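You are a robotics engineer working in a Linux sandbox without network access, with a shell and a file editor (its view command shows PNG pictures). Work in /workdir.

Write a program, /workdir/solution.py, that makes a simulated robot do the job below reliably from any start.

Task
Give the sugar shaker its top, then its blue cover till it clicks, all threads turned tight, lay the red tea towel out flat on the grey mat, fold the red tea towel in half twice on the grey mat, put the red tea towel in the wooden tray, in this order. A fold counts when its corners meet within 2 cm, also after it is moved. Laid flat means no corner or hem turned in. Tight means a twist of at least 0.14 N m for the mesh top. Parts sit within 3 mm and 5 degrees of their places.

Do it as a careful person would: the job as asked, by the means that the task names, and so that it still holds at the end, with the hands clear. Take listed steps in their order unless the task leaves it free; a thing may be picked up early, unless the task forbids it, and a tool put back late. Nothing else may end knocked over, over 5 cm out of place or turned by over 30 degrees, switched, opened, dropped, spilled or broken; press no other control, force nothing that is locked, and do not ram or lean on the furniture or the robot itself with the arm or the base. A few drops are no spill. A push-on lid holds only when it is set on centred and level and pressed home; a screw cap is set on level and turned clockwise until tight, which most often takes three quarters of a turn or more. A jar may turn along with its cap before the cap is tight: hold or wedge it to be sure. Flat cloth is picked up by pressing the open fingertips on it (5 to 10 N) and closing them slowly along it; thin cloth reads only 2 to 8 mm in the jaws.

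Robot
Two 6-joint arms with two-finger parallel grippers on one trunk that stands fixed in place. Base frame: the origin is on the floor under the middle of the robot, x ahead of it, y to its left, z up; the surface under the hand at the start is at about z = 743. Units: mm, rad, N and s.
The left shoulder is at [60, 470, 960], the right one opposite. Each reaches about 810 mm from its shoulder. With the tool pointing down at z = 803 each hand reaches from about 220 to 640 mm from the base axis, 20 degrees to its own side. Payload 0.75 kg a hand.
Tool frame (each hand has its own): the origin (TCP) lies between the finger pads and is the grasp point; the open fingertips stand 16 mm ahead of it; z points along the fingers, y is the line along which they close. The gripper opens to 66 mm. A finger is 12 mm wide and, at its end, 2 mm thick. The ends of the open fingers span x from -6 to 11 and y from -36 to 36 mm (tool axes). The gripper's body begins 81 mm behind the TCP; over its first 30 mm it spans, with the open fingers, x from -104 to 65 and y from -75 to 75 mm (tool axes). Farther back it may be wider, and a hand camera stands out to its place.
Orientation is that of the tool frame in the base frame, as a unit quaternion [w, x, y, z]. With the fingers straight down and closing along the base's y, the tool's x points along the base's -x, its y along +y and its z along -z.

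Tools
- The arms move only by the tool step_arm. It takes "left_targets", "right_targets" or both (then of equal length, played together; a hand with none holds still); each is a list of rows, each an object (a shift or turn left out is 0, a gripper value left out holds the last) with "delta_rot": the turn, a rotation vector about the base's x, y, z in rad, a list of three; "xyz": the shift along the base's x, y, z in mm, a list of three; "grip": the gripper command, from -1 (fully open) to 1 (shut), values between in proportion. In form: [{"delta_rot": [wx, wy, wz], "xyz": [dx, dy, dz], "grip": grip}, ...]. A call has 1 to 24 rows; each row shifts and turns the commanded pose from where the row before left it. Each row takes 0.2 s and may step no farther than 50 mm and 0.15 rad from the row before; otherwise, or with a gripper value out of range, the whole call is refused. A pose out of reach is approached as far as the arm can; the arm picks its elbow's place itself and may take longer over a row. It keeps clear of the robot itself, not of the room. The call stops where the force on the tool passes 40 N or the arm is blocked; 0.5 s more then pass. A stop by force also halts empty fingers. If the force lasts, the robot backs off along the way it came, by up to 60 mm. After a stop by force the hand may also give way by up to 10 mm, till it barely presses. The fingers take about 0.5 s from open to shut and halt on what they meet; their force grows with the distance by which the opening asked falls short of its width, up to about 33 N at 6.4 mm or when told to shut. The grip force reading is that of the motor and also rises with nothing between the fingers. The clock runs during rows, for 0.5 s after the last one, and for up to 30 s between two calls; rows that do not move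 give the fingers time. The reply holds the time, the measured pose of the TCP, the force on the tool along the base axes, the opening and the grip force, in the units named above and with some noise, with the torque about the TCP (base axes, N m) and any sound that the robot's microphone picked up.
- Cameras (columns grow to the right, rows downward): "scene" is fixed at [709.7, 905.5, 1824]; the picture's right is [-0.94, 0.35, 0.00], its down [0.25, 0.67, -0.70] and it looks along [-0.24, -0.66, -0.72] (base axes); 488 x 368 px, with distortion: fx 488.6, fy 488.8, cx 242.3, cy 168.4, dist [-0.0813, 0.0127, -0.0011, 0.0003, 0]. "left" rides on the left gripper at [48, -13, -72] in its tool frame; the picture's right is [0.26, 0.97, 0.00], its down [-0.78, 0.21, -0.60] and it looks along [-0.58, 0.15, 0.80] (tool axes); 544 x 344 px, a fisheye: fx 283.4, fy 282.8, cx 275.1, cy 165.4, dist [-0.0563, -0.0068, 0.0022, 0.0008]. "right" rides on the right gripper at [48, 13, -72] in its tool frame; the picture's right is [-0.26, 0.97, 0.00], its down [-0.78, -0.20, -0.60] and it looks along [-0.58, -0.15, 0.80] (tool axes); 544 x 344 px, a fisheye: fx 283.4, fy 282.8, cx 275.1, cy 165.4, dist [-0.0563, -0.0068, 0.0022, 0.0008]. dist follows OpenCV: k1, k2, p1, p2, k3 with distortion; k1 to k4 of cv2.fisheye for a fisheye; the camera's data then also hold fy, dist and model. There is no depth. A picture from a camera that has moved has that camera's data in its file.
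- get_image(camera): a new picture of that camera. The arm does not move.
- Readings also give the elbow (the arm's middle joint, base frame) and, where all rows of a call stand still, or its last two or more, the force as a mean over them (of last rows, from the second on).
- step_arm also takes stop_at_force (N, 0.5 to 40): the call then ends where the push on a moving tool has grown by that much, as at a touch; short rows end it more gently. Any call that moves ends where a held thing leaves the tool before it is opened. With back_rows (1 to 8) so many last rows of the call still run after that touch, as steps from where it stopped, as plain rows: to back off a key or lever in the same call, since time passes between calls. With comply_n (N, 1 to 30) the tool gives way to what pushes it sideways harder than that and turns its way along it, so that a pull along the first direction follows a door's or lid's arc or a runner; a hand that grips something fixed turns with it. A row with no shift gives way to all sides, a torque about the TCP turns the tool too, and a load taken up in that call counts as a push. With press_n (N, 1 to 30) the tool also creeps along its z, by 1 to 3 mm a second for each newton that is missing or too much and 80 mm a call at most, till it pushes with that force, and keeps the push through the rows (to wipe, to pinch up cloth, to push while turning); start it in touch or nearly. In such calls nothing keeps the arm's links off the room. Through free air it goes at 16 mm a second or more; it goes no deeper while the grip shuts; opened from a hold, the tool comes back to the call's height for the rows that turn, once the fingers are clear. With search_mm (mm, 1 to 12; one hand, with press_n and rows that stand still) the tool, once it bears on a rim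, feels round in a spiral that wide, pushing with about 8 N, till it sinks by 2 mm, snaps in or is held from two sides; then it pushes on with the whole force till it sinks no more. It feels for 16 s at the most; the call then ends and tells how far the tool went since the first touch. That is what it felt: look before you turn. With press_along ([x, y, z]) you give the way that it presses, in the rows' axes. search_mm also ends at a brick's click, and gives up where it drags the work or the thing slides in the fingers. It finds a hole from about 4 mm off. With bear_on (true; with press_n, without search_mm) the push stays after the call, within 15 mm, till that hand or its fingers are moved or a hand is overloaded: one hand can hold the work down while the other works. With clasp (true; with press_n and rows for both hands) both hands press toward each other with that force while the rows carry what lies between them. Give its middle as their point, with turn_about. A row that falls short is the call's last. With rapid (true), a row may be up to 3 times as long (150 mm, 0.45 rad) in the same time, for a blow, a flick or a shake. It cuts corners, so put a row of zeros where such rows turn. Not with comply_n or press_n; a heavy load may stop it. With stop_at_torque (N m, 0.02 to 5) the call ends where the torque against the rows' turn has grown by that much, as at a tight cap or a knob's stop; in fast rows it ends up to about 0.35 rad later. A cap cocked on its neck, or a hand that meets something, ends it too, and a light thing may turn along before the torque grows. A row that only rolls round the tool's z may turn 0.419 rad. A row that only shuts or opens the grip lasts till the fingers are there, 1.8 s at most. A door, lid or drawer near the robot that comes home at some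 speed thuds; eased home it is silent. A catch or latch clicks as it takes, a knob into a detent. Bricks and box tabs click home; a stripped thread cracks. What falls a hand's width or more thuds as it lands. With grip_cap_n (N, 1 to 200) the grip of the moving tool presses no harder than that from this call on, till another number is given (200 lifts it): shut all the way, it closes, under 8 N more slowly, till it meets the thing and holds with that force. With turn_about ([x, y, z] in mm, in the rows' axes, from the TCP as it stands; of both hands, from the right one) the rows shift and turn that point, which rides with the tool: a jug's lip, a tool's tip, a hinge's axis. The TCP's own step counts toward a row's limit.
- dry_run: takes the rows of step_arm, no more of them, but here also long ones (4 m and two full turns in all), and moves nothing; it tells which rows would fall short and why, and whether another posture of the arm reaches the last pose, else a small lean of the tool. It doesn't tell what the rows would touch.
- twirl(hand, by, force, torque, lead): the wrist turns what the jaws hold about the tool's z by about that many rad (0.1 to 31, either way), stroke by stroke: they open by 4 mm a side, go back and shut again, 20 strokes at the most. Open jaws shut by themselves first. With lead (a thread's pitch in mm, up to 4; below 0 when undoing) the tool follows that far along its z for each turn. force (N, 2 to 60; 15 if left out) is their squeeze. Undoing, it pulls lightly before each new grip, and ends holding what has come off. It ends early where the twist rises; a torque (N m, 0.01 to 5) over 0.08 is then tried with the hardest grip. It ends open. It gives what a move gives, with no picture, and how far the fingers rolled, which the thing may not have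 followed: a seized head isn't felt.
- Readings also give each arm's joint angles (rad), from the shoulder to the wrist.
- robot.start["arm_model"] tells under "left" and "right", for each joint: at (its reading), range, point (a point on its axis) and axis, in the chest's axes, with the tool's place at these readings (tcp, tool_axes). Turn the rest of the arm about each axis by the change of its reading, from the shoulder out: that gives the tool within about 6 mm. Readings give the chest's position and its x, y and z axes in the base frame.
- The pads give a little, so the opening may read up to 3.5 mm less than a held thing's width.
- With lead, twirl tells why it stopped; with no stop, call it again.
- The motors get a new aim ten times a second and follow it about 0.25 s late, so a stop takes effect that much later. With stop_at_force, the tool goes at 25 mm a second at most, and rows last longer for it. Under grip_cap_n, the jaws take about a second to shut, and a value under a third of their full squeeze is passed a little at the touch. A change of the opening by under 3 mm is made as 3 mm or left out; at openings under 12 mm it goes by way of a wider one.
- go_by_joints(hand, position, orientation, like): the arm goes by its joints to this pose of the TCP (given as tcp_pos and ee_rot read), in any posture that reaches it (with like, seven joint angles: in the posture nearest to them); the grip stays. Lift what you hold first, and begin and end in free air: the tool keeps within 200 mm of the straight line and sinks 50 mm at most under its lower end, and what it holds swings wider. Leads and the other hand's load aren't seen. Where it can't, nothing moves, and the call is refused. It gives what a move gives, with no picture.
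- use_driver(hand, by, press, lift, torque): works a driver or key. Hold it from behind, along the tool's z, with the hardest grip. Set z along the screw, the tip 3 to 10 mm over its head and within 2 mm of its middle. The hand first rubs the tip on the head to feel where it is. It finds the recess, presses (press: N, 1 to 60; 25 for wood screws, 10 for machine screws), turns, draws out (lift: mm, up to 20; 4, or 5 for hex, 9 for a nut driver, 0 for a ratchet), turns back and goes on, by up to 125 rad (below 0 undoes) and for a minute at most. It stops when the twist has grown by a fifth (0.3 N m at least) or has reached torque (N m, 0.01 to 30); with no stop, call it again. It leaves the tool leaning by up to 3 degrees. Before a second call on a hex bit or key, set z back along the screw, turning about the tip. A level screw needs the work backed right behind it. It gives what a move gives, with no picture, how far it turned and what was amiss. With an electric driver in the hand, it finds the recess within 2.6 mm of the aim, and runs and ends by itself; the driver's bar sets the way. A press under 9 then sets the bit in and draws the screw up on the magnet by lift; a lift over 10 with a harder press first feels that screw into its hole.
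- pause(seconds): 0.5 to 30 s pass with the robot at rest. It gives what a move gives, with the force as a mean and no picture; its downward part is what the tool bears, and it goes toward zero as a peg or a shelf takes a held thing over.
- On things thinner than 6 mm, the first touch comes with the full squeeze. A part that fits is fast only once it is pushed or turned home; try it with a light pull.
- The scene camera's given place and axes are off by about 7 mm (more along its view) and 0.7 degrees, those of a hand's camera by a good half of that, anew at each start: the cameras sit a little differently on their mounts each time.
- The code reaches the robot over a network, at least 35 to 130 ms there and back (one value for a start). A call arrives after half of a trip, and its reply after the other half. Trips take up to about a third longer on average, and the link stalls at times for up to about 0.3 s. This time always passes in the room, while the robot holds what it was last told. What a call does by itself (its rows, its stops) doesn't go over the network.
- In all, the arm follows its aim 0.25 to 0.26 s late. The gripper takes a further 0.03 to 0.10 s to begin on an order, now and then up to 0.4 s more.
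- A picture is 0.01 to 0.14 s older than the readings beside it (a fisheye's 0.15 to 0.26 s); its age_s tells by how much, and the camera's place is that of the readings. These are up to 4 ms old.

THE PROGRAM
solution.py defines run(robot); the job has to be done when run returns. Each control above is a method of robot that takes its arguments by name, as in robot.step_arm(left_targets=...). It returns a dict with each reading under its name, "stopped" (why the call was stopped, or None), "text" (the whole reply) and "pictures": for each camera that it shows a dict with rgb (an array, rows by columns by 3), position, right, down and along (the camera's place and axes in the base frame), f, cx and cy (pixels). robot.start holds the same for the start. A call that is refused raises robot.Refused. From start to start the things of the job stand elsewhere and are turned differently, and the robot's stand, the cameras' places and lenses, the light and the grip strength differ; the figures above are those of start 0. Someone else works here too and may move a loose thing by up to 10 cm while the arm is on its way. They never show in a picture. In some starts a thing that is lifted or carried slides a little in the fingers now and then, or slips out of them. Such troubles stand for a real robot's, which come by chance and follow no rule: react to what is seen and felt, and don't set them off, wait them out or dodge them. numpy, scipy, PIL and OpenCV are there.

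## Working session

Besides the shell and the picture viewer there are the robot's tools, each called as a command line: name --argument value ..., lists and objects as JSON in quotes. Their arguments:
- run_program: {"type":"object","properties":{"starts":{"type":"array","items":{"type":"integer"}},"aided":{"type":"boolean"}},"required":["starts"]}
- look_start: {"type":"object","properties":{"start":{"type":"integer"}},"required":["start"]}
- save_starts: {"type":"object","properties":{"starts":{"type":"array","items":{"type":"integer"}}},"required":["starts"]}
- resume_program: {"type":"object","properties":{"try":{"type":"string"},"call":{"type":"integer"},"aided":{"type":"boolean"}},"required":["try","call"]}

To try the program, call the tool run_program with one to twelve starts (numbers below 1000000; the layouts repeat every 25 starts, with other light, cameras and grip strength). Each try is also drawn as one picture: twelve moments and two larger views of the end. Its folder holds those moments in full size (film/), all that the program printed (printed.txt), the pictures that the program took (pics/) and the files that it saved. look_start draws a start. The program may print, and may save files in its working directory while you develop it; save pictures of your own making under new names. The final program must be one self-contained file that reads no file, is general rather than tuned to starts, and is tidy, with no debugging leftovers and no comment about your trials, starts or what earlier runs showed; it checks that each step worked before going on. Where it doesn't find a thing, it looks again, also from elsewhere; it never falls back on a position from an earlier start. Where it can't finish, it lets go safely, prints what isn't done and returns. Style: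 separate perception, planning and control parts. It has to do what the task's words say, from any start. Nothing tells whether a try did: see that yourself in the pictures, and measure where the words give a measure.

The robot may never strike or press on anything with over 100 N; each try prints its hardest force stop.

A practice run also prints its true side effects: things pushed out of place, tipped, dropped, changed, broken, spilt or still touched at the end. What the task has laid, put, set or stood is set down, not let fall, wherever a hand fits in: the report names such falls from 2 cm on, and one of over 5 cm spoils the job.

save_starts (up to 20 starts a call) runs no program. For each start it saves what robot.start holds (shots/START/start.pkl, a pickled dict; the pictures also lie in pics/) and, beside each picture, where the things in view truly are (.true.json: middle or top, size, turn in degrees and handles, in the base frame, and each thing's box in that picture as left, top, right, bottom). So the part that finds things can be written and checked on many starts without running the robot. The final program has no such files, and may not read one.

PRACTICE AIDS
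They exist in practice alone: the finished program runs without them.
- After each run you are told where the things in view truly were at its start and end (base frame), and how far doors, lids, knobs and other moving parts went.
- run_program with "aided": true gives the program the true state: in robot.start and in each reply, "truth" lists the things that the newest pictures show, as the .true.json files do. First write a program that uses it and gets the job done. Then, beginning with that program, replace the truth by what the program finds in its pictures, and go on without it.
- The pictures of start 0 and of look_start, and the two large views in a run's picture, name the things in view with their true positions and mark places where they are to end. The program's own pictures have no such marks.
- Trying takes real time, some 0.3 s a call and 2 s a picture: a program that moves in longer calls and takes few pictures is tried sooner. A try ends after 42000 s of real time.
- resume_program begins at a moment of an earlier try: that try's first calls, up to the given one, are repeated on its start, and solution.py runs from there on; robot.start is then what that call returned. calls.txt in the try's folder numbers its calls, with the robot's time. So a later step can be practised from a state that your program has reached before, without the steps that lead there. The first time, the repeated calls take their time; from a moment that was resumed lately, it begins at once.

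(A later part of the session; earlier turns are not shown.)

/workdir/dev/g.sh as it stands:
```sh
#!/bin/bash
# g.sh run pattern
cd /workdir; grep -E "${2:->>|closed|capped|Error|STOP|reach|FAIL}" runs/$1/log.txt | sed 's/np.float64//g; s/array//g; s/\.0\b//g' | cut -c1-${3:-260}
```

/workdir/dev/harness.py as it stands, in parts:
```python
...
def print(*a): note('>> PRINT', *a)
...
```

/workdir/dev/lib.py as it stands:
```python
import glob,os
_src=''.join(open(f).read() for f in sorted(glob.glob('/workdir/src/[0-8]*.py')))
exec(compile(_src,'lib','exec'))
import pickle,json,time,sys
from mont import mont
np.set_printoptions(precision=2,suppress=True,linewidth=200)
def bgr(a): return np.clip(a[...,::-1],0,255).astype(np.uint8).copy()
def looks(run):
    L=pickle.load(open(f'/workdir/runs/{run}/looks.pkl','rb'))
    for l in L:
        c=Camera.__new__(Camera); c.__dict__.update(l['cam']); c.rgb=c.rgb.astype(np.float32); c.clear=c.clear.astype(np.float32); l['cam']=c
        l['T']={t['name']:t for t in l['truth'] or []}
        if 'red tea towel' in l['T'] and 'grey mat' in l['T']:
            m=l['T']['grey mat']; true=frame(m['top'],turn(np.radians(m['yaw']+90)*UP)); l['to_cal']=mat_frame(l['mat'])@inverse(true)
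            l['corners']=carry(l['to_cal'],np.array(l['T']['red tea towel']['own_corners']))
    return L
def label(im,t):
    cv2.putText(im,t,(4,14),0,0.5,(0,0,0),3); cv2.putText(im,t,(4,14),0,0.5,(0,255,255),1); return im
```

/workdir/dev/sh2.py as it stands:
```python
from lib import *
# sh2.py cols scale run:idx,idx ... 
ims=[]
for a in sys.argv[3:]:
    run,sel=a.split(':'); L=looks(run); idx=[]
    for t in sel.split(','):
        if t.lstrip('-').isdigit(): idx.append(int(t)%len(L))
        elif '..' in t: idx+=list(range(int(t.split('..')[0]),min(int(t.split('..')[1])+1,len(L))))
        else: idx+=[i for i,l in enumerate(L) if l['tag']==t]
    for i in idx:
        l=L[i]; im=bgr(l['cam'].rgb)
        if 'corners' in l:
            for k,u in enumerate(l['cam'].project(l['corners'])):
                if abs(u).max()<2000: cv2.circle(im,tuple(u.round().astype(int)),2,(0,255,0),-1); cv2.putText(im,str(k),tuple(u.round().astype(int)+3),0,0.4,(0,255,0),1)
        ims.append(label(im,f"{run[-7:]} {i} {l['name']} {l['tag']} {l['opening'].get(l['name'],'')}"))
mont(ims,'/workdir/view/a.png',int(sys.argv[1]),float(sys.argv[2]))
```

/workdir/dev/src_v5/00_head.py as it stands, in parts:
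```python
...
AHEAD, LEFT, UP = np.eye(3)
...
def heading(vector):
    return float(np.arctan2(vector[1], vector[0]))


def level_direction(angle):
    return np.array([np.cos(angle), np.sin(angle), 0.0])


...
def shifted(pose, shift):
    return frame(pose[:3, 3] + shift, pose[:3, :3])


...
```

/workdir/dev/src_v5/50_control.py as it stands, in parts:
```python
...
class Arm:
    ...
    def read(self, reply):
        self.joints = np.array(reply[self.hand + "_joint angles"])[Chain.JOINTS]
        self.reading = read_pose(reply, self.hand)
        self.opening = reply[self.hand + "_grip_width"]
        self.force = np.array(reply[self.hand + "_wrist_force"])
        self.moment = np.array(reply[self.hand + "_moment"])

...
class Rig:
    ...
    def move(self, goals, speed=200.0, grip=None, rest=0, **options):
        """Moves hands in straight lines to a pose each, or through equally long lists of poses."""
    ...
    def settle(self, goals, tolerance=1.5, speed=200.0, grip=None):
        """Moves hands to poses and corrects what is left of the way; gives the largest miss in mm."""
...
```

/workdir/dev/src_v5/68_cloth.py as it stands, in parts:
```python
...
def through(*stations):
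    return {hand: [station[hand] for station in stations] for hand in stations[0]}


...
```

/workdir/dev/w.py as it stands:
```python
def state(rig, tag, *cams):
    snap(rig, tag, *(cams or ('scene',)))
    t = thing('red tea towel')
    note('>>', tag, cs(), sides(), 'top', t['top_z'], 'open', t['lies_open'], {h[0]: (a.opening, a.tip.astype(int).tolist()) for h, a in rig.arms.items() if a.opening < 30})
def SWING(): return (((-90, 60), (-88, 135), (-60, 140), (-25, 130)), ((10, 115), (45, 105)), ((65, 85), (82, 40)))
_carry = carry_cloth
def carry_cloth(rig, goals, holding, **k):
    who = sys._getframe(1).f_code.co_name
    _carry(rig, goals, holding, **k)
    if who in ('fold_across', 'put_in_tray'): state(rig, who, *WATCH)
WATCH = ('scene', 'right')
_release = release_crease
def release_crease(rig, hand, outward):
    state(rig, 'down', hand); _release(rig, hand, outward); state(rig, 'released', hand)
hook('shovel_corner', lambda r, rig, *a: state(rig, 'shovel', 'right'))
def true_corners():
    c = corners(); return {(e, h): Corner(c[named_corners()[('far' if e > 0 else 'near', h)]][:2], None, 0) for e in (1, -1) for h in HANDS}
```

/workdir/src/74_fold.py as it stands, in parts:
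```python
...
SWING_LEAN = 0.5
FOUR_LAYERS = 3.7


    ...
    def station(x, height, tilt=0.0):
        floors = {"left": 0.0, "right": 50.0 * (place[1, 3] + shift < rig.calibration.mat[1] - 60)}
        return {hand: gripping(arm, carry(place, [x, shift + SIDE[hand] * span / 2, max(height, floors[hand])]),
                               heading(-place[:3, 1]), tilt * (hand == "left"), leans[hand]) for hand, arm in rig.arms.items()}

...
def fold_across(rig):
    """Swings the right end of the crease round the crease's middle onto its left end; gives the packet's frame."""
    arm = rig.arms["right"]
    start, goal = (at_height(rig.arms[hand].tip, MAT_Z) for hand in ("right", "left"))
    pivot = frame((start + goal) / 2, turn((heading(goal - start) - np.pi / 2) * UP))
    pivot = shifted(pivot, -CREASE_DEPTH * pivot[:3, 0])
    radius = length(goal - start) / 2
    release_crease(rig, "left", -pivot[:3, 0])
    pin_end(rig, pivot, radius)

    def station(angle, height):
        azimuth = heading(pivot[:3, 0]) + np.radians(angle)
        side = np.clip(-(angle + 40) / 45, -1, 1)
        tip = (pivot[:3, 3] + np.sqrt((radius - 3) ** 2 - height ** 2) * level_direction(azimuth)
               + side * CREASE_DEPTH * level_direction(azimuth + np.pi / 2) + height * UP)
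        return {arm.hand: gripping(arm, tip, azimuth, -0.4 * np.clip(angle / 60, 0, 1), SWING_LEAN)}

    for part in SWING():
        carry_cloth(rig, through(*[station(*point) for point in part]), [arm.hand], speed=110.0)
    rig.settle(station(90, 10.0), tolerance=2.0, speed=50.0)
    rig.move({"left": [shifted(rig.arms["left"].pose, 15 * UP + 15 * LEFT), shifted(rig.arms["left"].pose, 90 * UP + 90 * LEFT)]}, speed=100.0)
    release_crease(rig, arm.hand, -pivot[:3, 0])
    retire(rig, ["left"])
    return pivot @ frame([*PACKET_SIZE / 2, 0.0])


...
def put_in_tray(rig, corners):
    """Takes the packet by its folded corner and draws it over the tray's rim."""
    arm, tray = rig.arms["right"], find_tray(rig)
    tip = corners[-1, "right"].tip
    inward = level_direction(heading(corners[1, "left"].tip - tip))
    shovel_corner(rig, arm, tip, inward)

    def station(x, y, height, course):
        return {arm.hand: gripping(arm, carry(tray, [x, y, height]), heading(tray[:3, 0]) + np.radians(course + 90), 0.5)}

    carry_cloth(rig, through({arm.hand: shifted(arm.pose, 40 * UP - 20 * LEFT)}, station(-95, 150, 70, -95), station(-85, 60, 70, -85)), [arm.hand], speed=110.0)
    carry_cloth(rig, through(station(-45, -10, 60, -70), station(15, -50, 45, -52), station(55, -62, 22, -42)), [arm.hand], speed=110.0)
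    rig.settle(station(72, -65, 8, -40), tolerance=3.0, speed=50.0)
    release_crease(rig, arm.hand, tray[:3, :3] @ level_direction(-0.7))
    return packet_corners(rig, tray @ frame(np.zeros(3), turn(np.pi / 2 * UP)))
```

View /workdir/view/a.png

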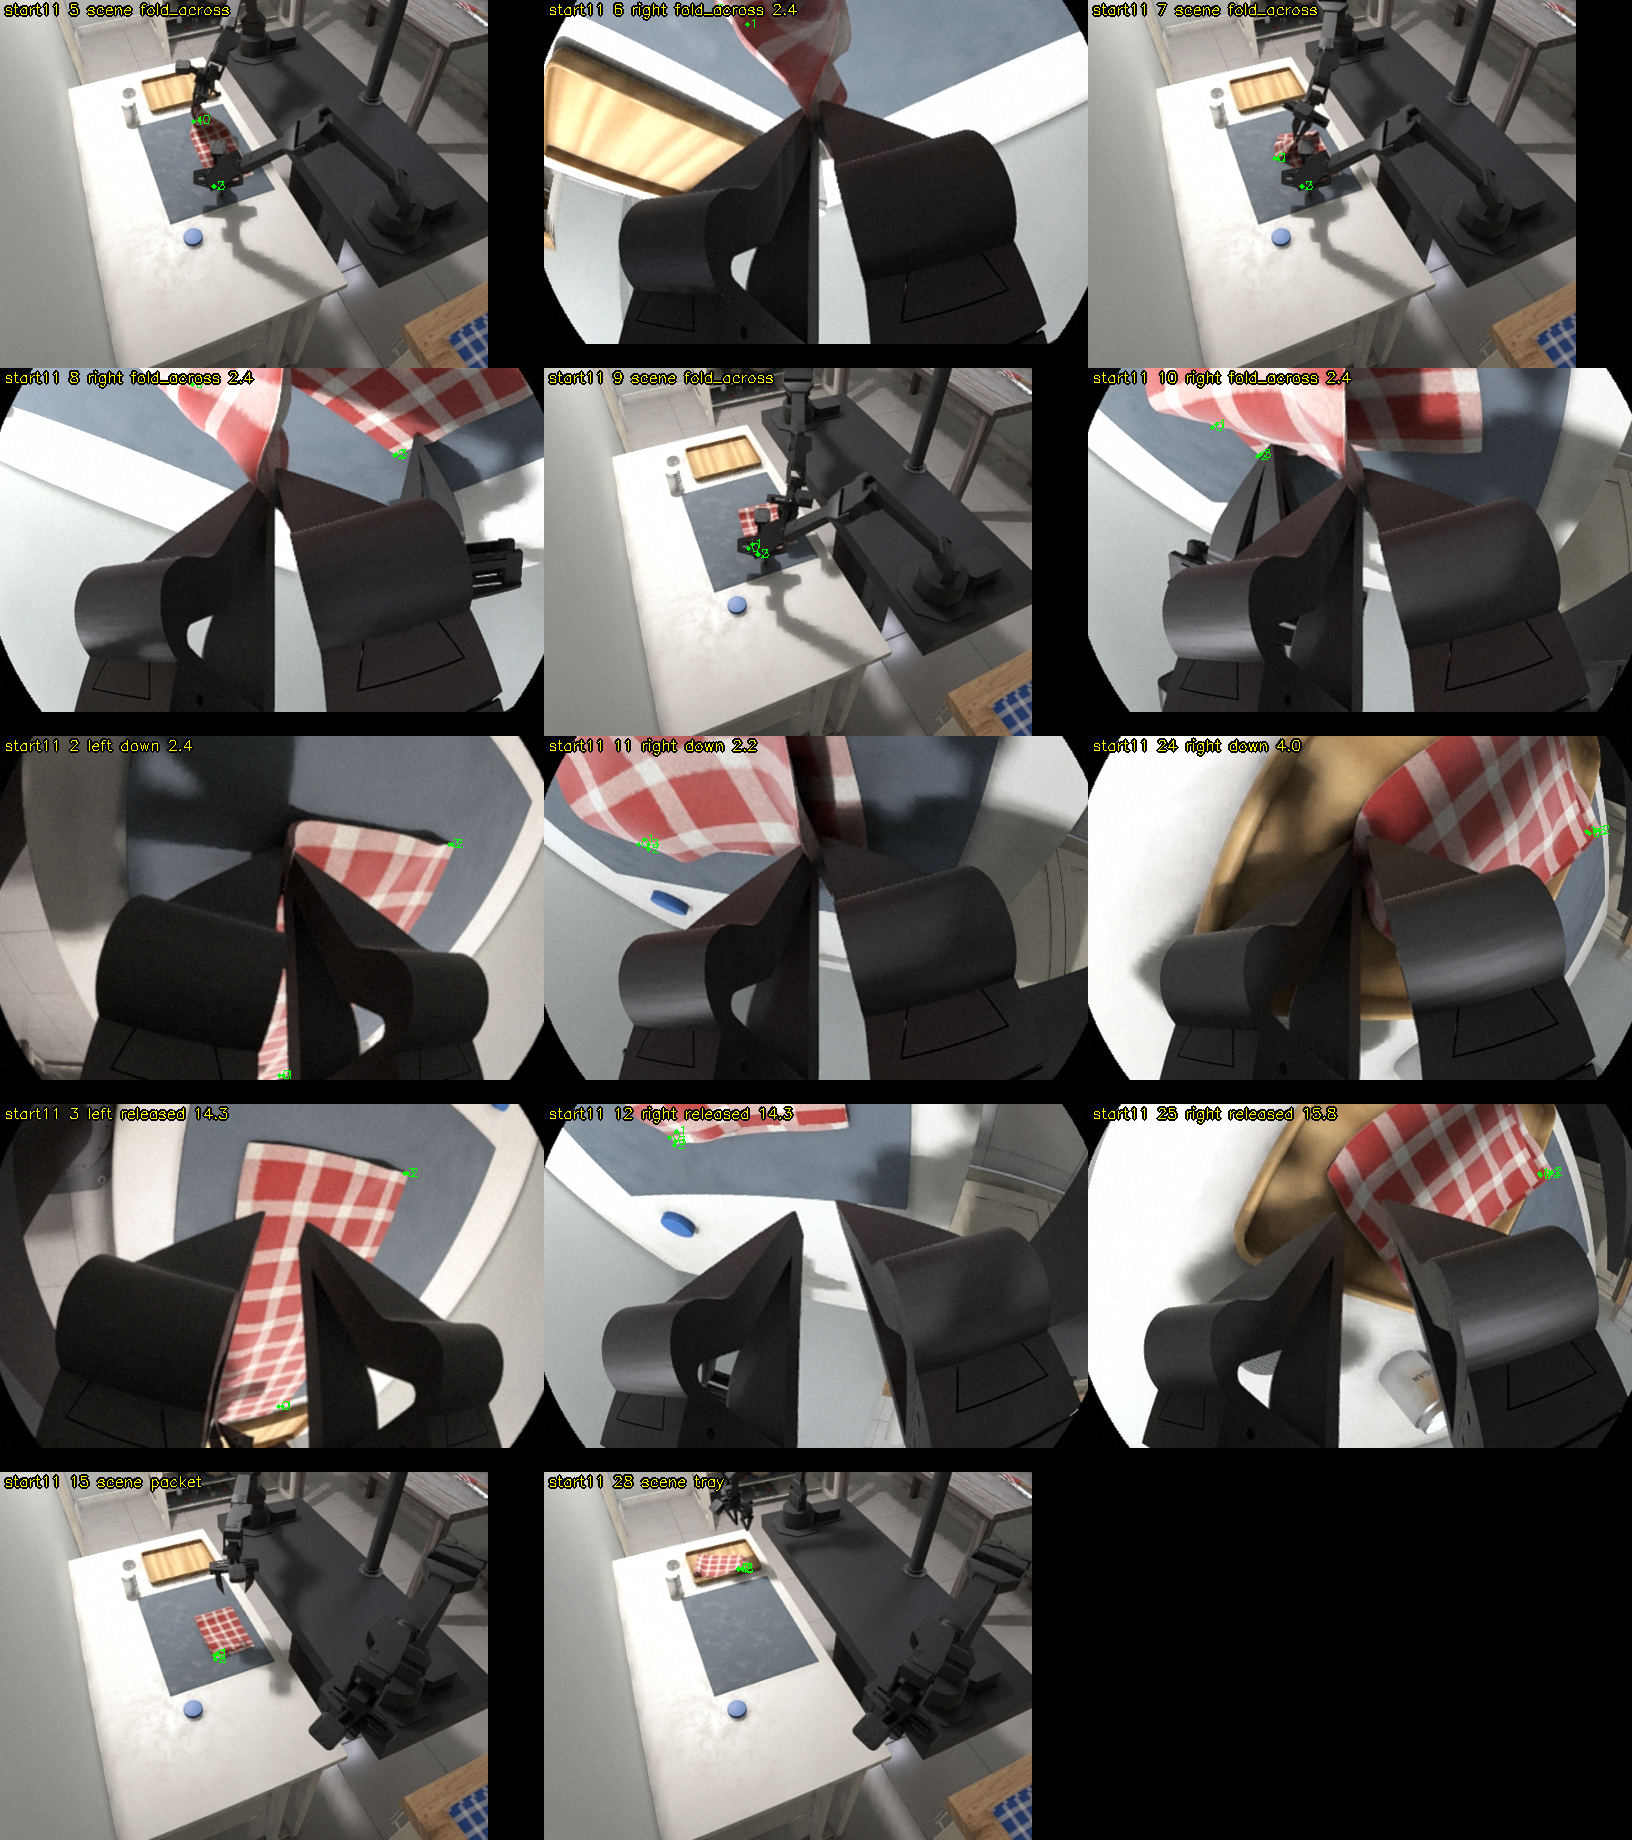

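```bash
cd /workdir && dev/g.sh 053_start11 '>>' 200 | tail -9; cat > dev/trx.py <<'E'
import numpy as np
def sim(path,L,start=(-65,370),ang=56):
    p=np.array(start,float); t=p+L*np.array([np.cos(np.radians(ang)),np.sin(np.radians(ang))]); out=[]
    for q in path:
        q=np.array(q[:2],float)
        for s in np.linspace(0,1,50):
            r=p+(q-p)*s; d=t-r; t=r+L*d/np.linalg.norm(d)
        p=q; out.append(round(np.degrees(np.arctan2(*(t-p)[::-1]))))
    return out
paths={'old':[(-95,150),(-85,60),(-45,-10),(15,-50),(55,-62),(72,-65)],
'a':[(-95,150),(-100,0),(-75,-70),(-20,-95),(35,-85),(75,-62)],
'b':[(-95,150),(-105,-20),(-80,-90),(-20,-105),(35,-90),(75,-60)],
'c':[(-95,150),(-110,-30),(-85,-100),(-20,-115),(35,-95),(75,-60)],
'd':[(-110,150),(-120,-20),(-90,-80),(-20,-90),(35,-80),(78,-62)],
}
for k,p in paths.items():
    for L in (130,160,190,215): print(k,L,sim(p,L))
E
python3 dev/trx.py
```

```text
[45 249s] >> released [[454, 93, 745], [444, 93, 745], [384, 142, 746], [384, 140, 744]] [10, 78, 3, 85] top 765 open 0.32 {'l': (14.3, [336, 598, 1009]), 'r': (14.1, [303, 80, 823])}
[51 254s] >> packet [[454, 93, 745], [444, 93, 745], [384, 142, 746], [384, 140, 744]] [10, 78, 3, 85] top 765 open 0.32 {'l': (14.3, [336, 598, 1009])}
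[66 275s] >> shovel [[453, 100, 745], [444, 100, 745], [380, 143, 746], [380, 142, 744]] [9, 77, 2, 85] top 766 open 0.3 {'l': (14.3, [337, 598, 1008]), 'r': (4, [348, -72, 745])}
[66 275s] >> < shovel_corner None
[70 280s] >> put_in_tray [[386, -212, 746], [378, -213, 746], [306, -186, 746], [306, -187, 744]] [8, 77, 2, 85] top 836 open 0.28 {'l': (14.3, [337, 598, 1008]), 'r': (3.7, [326, -391, 823])}
[74 284s] >> put_in_tray [[363, -341, 774], [361, -344, 769], [291, -366, 748], [291, -363, 746]] [6, 76, 4, 80] top 776 open 0.3 {'l': (14.3, [337, 598, 1008]), 'r': (3.7, [465, -517, 764])}
[76 285s] >> down [[364, -347, 765], [362, -347, 758], [292, -380, 748], [293, -377, 746]] [7, 78, 4, 79] top 767 open 0.31 {'l': (14.3, [337, 598, 1008]), 'r': (4.2, [479, -520, 755])}
[80 289s] >> released [[364, -347, 764], [362, -347, 757], [292, -380, 748], [293, -377, 746]] [7, 77, 4, 79] top 768 open 0.31 {'l': (14.3, [337, 598, 1008]), 'r': (16.3, [498, -537, 823])}
[86 294s] >> tray [[364, -347, 764], [362, -347, 757], [292, -380, 748], [293, -377, 746]] [7, 77, 4, 79] top 768 open 0.31 {'l': (14.3, [337, 598, 1008])}
old 130 [77, 87, 102, 120, 131, 135]
old 160 [75, 84, 98, 114, 125, 129]
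old 190 [74, 82, 95, 110, 119, 123]
old 215 [73, 81, 92, 106, 115, 119]
a 130 [77, 85, 95, 115, 137, 155]
a 160 [75, 83, 93, 110, 129, 145]
a 190 [74, 82, 90, 106, 122, 136]
a 215 [73, 80, 89, 103, 117, 129]
b 130 [77, 84, 95, 118, 141, 161]
b 160 [75, 83, 93, 112, 132, 149]
b 190 [74, 81, 90, 107, 124, 139]
b 215 [73, 80, 89, 104, 119, 132]
c 130 [77, 83, 94, 120, 143, 165]
c 160 [75, 82, 92, 113, 134, 152]
c 190 [74, 81, 90, 108, 126, 142]
c 215 [73, 80, 88, 105, 120, 135]
d 130 [74, 83, 96, 123, 144, 160]
d 160 [73, 82, 93, 116, 134, 149]
d 190 [71, 80, 91, 111, 127, 140]
d 215 [70, 79, 89, 107, 121, 133]
```

```bash
cd /workdir && python3 - <<'E'
p='src/74_fold.py'; s=open(p).read()
old=s[s.index("    rig.settle(station(90, 10.0), tolerance=2.0, speed=50.0)"):s.index("    release_crease(rig, arm.hand, -pivot[:3, 0])")]
new='''    pin = rig.arms["left"].pose
    rig.move({"left": [shifted(pin, 15 * UP + 15 * LEFT), shifted(pin, 50 * UP + 70 * LEFT)]}, speed=100.0)
    rig.settle(station(90, 10.0), tolerance=2.0, speed=50.0)
'''
s=s.replace(old,new)
old=s[s.index("    carry_cloth(rig, through({arm.hand: shifted(arm.pose, 40 * UP - 20 * LEFT)}"):s.index("    release_crease(rig, arm.hand, tray[:3, :3]")]
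new='''    carry_cloth(rig, through({arm.hand: shifted(arm.pose, 40 * UP - 20 * LEFT)}, station(-95, 150, 70, -100), station(-108, -25, 70, -95)), [arm.hand], speed=110.0)
    carry_cloth(rig, through(station(-82, -95, 70, -82), station(-20, -110, 62, -65), station(35, -92, 45, -48), station(62, -70, 25, -40)), [arm.hand], speed=110.0)
    rig.settle(station(75, -60, 8, -36), tolerance=3.0, speed=50.0)
'''
s=s.replace(old,new)
open(p,'w').write(s)
E
sed -i 's/((65, 85), (82, 40)))/((65, 85), (80, 42)))/' dev/w.py dev/k14.py; (cd dev; python3 k14.py | grep -v close); dev/build.sh hooks w y1
```

```text
[443, -60, 0] 0.17
  lean 0.6295415403280291 [366.    -8.51 743.  ]
[443, 40, 0] 0.17
  lean 0.6295415422930678 [366.   -8.5 743. ]
[493, -110, 0] 0.17
  lean 0.629549135456144 [416.  -33.5 743. ]
  UNREACH right [ 557. -576.  753.] 1.11 (0.5,)
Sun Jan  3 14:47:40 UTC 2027
```

resume_program --try "041_start11" --call 117 --aided true

```text
start 11: the program ran to its end; ended at 302 s after 90 calls; force stops 0; side effects: none; picture: runs/055_start11/film.png
truly, at the start (base frame, mm): shaker can middle [625.0, -351.0, 781.0], turned -95.0 degrees; mesh top middle [605.0, -514.0, 750.0], turned -123.0 degrees; blue cover middle [568.0, 251.0, 746.0], turned -97.0 degrees; red tea towel middle [428.0, 341.0, 762.0], its own corners [[390.0, 315.0, 742.0], [424.0, 227.0, 741.0], [496.0, 242.0, 770.0], [512.0, 443.0, 741.0]], 26% lying open; grey mat top [443.0, -60.0, 743.0], turned -90.0 degrees; linen tray top [408.0, -452.0, 745.0], turned -91.0 degrees; tea towel middle [68.0, 948.0, 913.0], its own corners [[-46.0, 781.0, 911.0], [-41.0, 783.0, 913.0], [-42.0, 790.0, 914.0], [-42.0, 794.0, 916.0]], 26% lying open; wooden tray middle [408.0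, -452.0, 752.0], turned -91.0 degrees
truly, at the end (base frame, mm): shaker can middle [625.0, -351.0, 781.0], turned -95.0 degrees; mesh top middle [605.0, -514.0, 750.0], turned -123.0 degrees; blue cover middle [568.0, 251.0, 746.0], turned -97.0 degrees; red tea towel middle [416.0, -441.0, 749.0], its own corners [[349.0, -359.0, 754.0], [348.0, -360.0, 751.0], [325.0, -353.0, 748.0], [325.0, -352.0, 746.0]], 27% lying open; grey mat top [443.0, -60.0, 743.0], turned -90.0 degrees; linen tray top [408.0, -452.0, 745.0], turned -91.0 degrees; wooden tray middle [408.0, -452.0, 752.0], turned -91.0 degrees; tea towel middle [68.0, 948.0, 913.0], its own corners [[-46.0, 781.0, 911.0], [-41.0, 783.0, 913.0], [-42.0, 790.0, 914.0], [-42.0, 794.0, 916.0]], 26% lying open
```

```bash
cd /workdir && dev/g.sh $(ls runs | tail -1) '>>|Error|STOP' 220 | tail -13
```

```text
[32 236s] >> fold_across [[405, -227, 747], [405, -219, 755], [454, 91, 746], [452, 91, 744]] [11, 315, 3, 323] top 878 open 0.35 {'l': (0, [424, 80, 750]), 'r': (2.4, [418, -175, 865])}
[36 240s] >> fold_across [[502, -41, 744], [489, -51, 744], [454, 91, 746], [452, 91, 744]] [16, 148, 3, 142] top 855 open 0.33 {'l': (0, [424, 80, 750]), 'r': (2.4, [430, -20, 843])}
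[40 242s] >> fold_across [[477, 58, 747], [468, 62, 746], [454, 91, 746], [452, 91, 744]] [10, 32, 3, 42] top 797 open 0.28 {'l': (0, [424, 80, 750]), 'r': (2.4, [358, 65, 783])}
[44 247s] >> down [[454, 83, 753], [450, 81, 749], [449, 98, 746], [448, 97, 744]] [6, 17, 2, 18] top 767 open 0.27 {'l': (0, [425, 148, 804]), 'r': (2.4, [328, 76, 753])}
[48 251s] >> released [[453, 83, 753], [450, 81, 749], [449, 98, 746], [448, 97, 744]] [5, 17, 2, 17] top 763 open 0.27 {'l': (0, [425, 148, 804]), 'r': (14.5, [304, 78, 822])}
[56 262s] >> packet [[453, 83, 753], [450, 81, 749], [449, 98, 746], [448, 97, 744]] [5, 17, 2, 17] top 763 open 0.27 {'l': (0, [337, 598, 1006])}
[70 282s] >> shovel [[452, 87, 752], [451, 87, 750], [447, 105, 746], [447, 103, 744]] [2, 19, 3, 19] top 767 open 0.25 {'l': (0, [337, 599, 1006]), 'r': (3.7, [349, -77, 745])}
[70 282s] >> < shovel_corner None
[74 287s] >> put_in_tray [[391, -317, 769], [389, -316, 764], [388, -297, 746], [388, -297, 744]] [5, 26, 2, 32] top 830 open 0.23 {'l': (0, [337, 599, 1006]), 'r': (3.5, [300, -476, 819])}
[78 292s] >> put_in_tray [[359, -361, 754], [358, -362, 751], [337, -352, 748], [336, -351, 746]] [3, 23, 2, 26] top 777 open 0.26 {'l': (0, [337, 599, 1006]), 'r': (3.5, [470, -527, 766])}
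[80 293s] >> down [[351, -358, 754], [350, -359, 751], [328, -352, 748], [327, -351, 746]] [3, 23, 2, 26] top 765 open 0.26 {'l': (0, [337, 599, 1006]), 'r': (3.5, [482, -515, 754])}
[84 297s] >> released [[351, -358, 754], [350, -359, 751], [327, -352, 748], [327, -351, 746]] [3, 24, 2, 26] top 763 open 0.27 {'l': (0, [337, 599, 1006]), 'r': (15.6, [500, -532, 824])}
[90 302s] >> tray [[351, -358, 754], [350, -359, 751], [327, -352, 748], [327, -351, 746]] [3, 24, 2, 26] top 763 open 0.27 {'l': (0, [338, 599, 1006])}
```

```bash
cd /workdir && python3 - <<'E'
p='src/74_fold.py'; s=open(p).read()
s=s.replace('''    def station(angle, height):
        azimuth = heading(pivot[:3, 0]) + np.radians(angle)
        side = np.clip(-(angle + 40) / 45, -1, 1)
        tip = (pivot[:3, 3] + np.sqrt((radius - 3) ** 2 - height ** 2) * level_direction(azimuth)''','''    def station(angle, height):
        azimuth = heading(pivot[:3, 0]) + np.radians(angle)
        side, reach = np.clip(-(angle + 40) / 45, -1, 1), radius + np.interp(angle, [45, 80], [-3, OVERLAP])
        tip = (pivot[:3, 3] + np.sqrt(reach ** 2 - height ** 2) * level_direction(azimuth)''')
s=s.replace("FOUR_LAYERS = 3.7\n","OVERLAP = 13.0\nFOUR_LAYERS = 3.4\n")
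s=s.replace('''station(-108, -25, 70, -95)), [arm.hand], speed=110.0)
    carry_cloth(rig, through(station(-82, -95, 70, -82), station(-20, -110, 62, -65), station(35, -92, 45, -48), station(62, -70, 25, -40)), [arm.hand], speed=110.0)
    rig.settle(station(75, -60, 8, -36), tolerance=3.0, speed=50.0)''','''station(-115, -35, 70, -95)), [arm.hand], speed=110.0)
    carry_cloth(rig, through(station(-90, -115, 70, -82), station(-20, -130, 62, -65), station(35, -102, 48, -48), station(62, -74, 25, -40)), [arm.hand], speed=110.0)
    rig.settle(station(75, -62, 8, -36), tolerance=3.0, speed=50.0)''')
open(p,'w').write(s)
E
sed -i 's/((65, 85), (80, 42)))/((65, 85), (77, 48)))/' dev/w.py dev/k14.py; (cd dev; python3 k14.py); dev/build.sh hooks w y1
```

```text
[443, -60, 0] 0.17
  close carry_cloth (np.float64(18.12893515914685), (np.int64(20), np.int64(20)), [425.0, -14.0, 848.0])
  close carry_cloth (np.float64(-9.622580233160903), (np.int64(20), np.int64(17)), [370.0, 71.0, 798.0])
  close fold_across (np.float64(-5.081874021612052), (np.int64(20), np.int64(17)), [364.0, 78.0, 791.0])
  lean 0.6295441156061131 [366.    -8.51 743.  ]
[443, 40, 0] 0.17
  close carry_cloth (np.float64(18.129005563572306), (np.int64(20), np.int64(20)), [425.0, -14.0, 848.0])
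  close carry_cloth (np.float64(-9.622326300004715), (np.int64(20), np.int64(17)), [370.0, 71.0, 798.0])
  close fold_across (np.float64(-5.081625521005478), (np.int64(20), np.int64(17)), [364.0, 78.0, 791.0])
  lean 0.6295441169978102 [366.   -8.5 743. ]
[493, -110, 0] 0.17
  close carry_cloth (np.float64(18.128881239992083), (np.int64(20), np.int64(20)), [475.0, -39.0, 848.0])
  close carry_cloth (np.float64(-9.62164758468883), (np.int64(20), np.int64(17)), [420.0, 46.0, 798.0])
  close fold_across (np.float64(-5.0797274642643515), (np.int64(20), np.int64(17)), [414.0, 53.0, 791.0])
  lean 0.6295489946888321 [416.  -33.5 743. ]
  UNREACH right [ 557. -578.  753.] 1.11 (0.5,)
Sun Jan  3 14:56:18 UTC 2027
```

resume_program --try "041_start11" --call 117 --aided true

```text
start 11: the program ran to its end; ended at 308 s after 88 calls; force stops 0; side effects: none; picture: runs/056_start11/film.png
truly, at the start (base frame, mm): shaker can middle [625.0, -351.0, 781.0], turned -95.0 degrees; mesh top middle [605.0, -514.0, 750.0], turned -123.0 degrees; blue cover middle [568.0, 251.0, 746.0], turned -97.0 degrees; red tea towel middle [428.0, 341.0, 762.0], its own corners [[390.0, 315.0, 742.0], [424.0, 227.0, 741.0], [496.0, 242.0, 770.0], [512.0, 443.0, 741.0]], 26% lying open; grey mat top [443.0, -60.0, 743.0], turned -90.0 degrees; linen tray top [408.0, -452.0, 745.0], turned -91.0 degrees; tea towel middle [68.0, 948.0, 913.0], its own corners [[-46.0, 781.0, 911.0], [-41.0, 783.0, 913.0], [-42.0, 790.0, 914.0], [-42.0, 794.0, 916.0]], 26% lying open; wooden tray middle [408.0, -452.0, 752.0], turned -91.0 degrees
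truly, at the end (base frame, mm): shaker can middle [625.0, -351.0, 781.0], turned -95.0 degrees; mesh top middle [605.0, -514.0, 750.0], turned -123.0 degrees; blue cover middle [568.0, 251.0, 746.0], turned -97.0 degrees; red tea towel middle [442.0, -491.0, 751.0], its own corners [[360.0, -419.0, 753.0], [359.0, -418.0, 751.0], [347.0, -415.0, 748.0], [347.0, -412.0, 746.0]], 25% lying open; grey mat top [443.0, -60.0, 743.0], turned -90.0 degrees; linen tray top [408.0, -452.0, 745.0], turned -91.0 degrees; wooden tray middle [408.0, -452.0, 752.0], turned -91.0 degrees; tea towel middle [68.0, 948.0, 913.0], its own corners [[-46.0, 781.0, 911.0], [-41.0, 783.0, 913.0], [-42.0, 790.0, 914.0], [-42.0, 794.0, 916.0]], 26% lying open
```

```bash
cd /workdir && dev/g.sh $(ls runs | tail -1) '>>|Error|STOP' 220 | tail -13; cd dev; python3 sh2.py 3 1.0 $(ls ../runs | tail -1):packet_corners,survey,shovel,put_in_tray,tray
```

```text
[32 240s] >> fold_across [[399, -226, 749], [401, -219, 755], [454, 94, 746], [453, 92, 744]] [9, 319, 3, 324] top 878 open 0.36 {'l': (0, [426, 81, 750]), 'r': (2.2, [419, -173, 865])}
[36 244s] >> fold_across [[501, -53, 744], [489, -51, 744], [454, 94, 746], [453, 92, 744]] [12, 151, 3, 154] top 854 open 0.33 {'l': (0, [426, 81, 750]), 'r': (2.2, [430, -19, 840])}
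[40 247s] >> fold_across [[489, 54, 744], [479, 39, 744], [454, 94, 747], [453, 92, 744]] [18, 60, 4, 52] top 804 open 0.29 {'l': (0, [426, 81, 750]), 'r': (2.2, [372, 77, 789])}
[43 251s] >> down [[454, 99, 750], [454, 91, 748], [450, 100, 746], [451, 98, 744]] [8, 10, 3, 7] top 767 open 0.28 {'l': (0, [428, 150, 804]), 'r': (2.2, [329, 92, 752])}
[47 254s] >> released [[453, 99, 750], [453, 91, 748], [449, 101, 746], [449, 98, 744]] [8, 11, 4, 7] top 758 open 0.28 {'l': (0, [428, 150, 804]), 'r': (14.3, [302, 94, 821])}
[55 265s] >> packet [[453, 99, 750], [453, 91, 748], [449, 101, 746], [449, 98, 744]] [8, 11, 4, 7] top 758 open 0.28 {'l': (0, [337, 599, 1008])}
[68 288s] >> shovel [[448, 95, 751], [451, 92, 749], [447, 102, 746], [447, 99, 744]] [5, 11, 4, 8] top 766 open 0.25 {'l': (0, [337, 599, 1007]), 'r': (3.3, [345, -76, 746])}
[68 288s] >> < shovel_corner None
[72 294s] >> put_in_tray [[326, -303, 757], [326, -302, 755], [323, -292, 745], [326, -293, 744]] [2, 14, 3, 16] top 825 open 0.22 {'l': (0, [337, 599, 1007]), 'r': (3.1, [292, -487, 818])}
[76 298s] >> put_in_tray [[303, -417, 753], [302, -416, 751], [290, -415, 748], [290, -412, 746]] [2, 12, 4, 16] top 774 open 0.25 {'l': (0, [337, 599, 1007]), 'r': (3.1, [470, -530, 768])}
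[78 300s] >> down [[307, -419, 753], [306, -418, 751], [294, -418, 748], [293, -416, 746]] [2, 12, 3, 16] top 768 open 0.25 {'l': (0, [337, 599, 1007]), 'r': (3.3, [480, -517, 754])}
[82 303s] >> released [[337, -418, 753], [336, -417, 752], [324, -415, 748], [324, -413, 746]] [2, 13, 3, 16] top 830 open 0.24 {'l': (0, [337, 599, 1007]), 'r': (15.4, [500, -532, 821])}
[88 308s] >> tray [[362, -419, 753], [361, -418, 751], [349, -414, 748], [349, -411, 746]] [2, 13, 4, 16] top 784 open 0.25 {'l': (0, [337, 599, 1008])}
```

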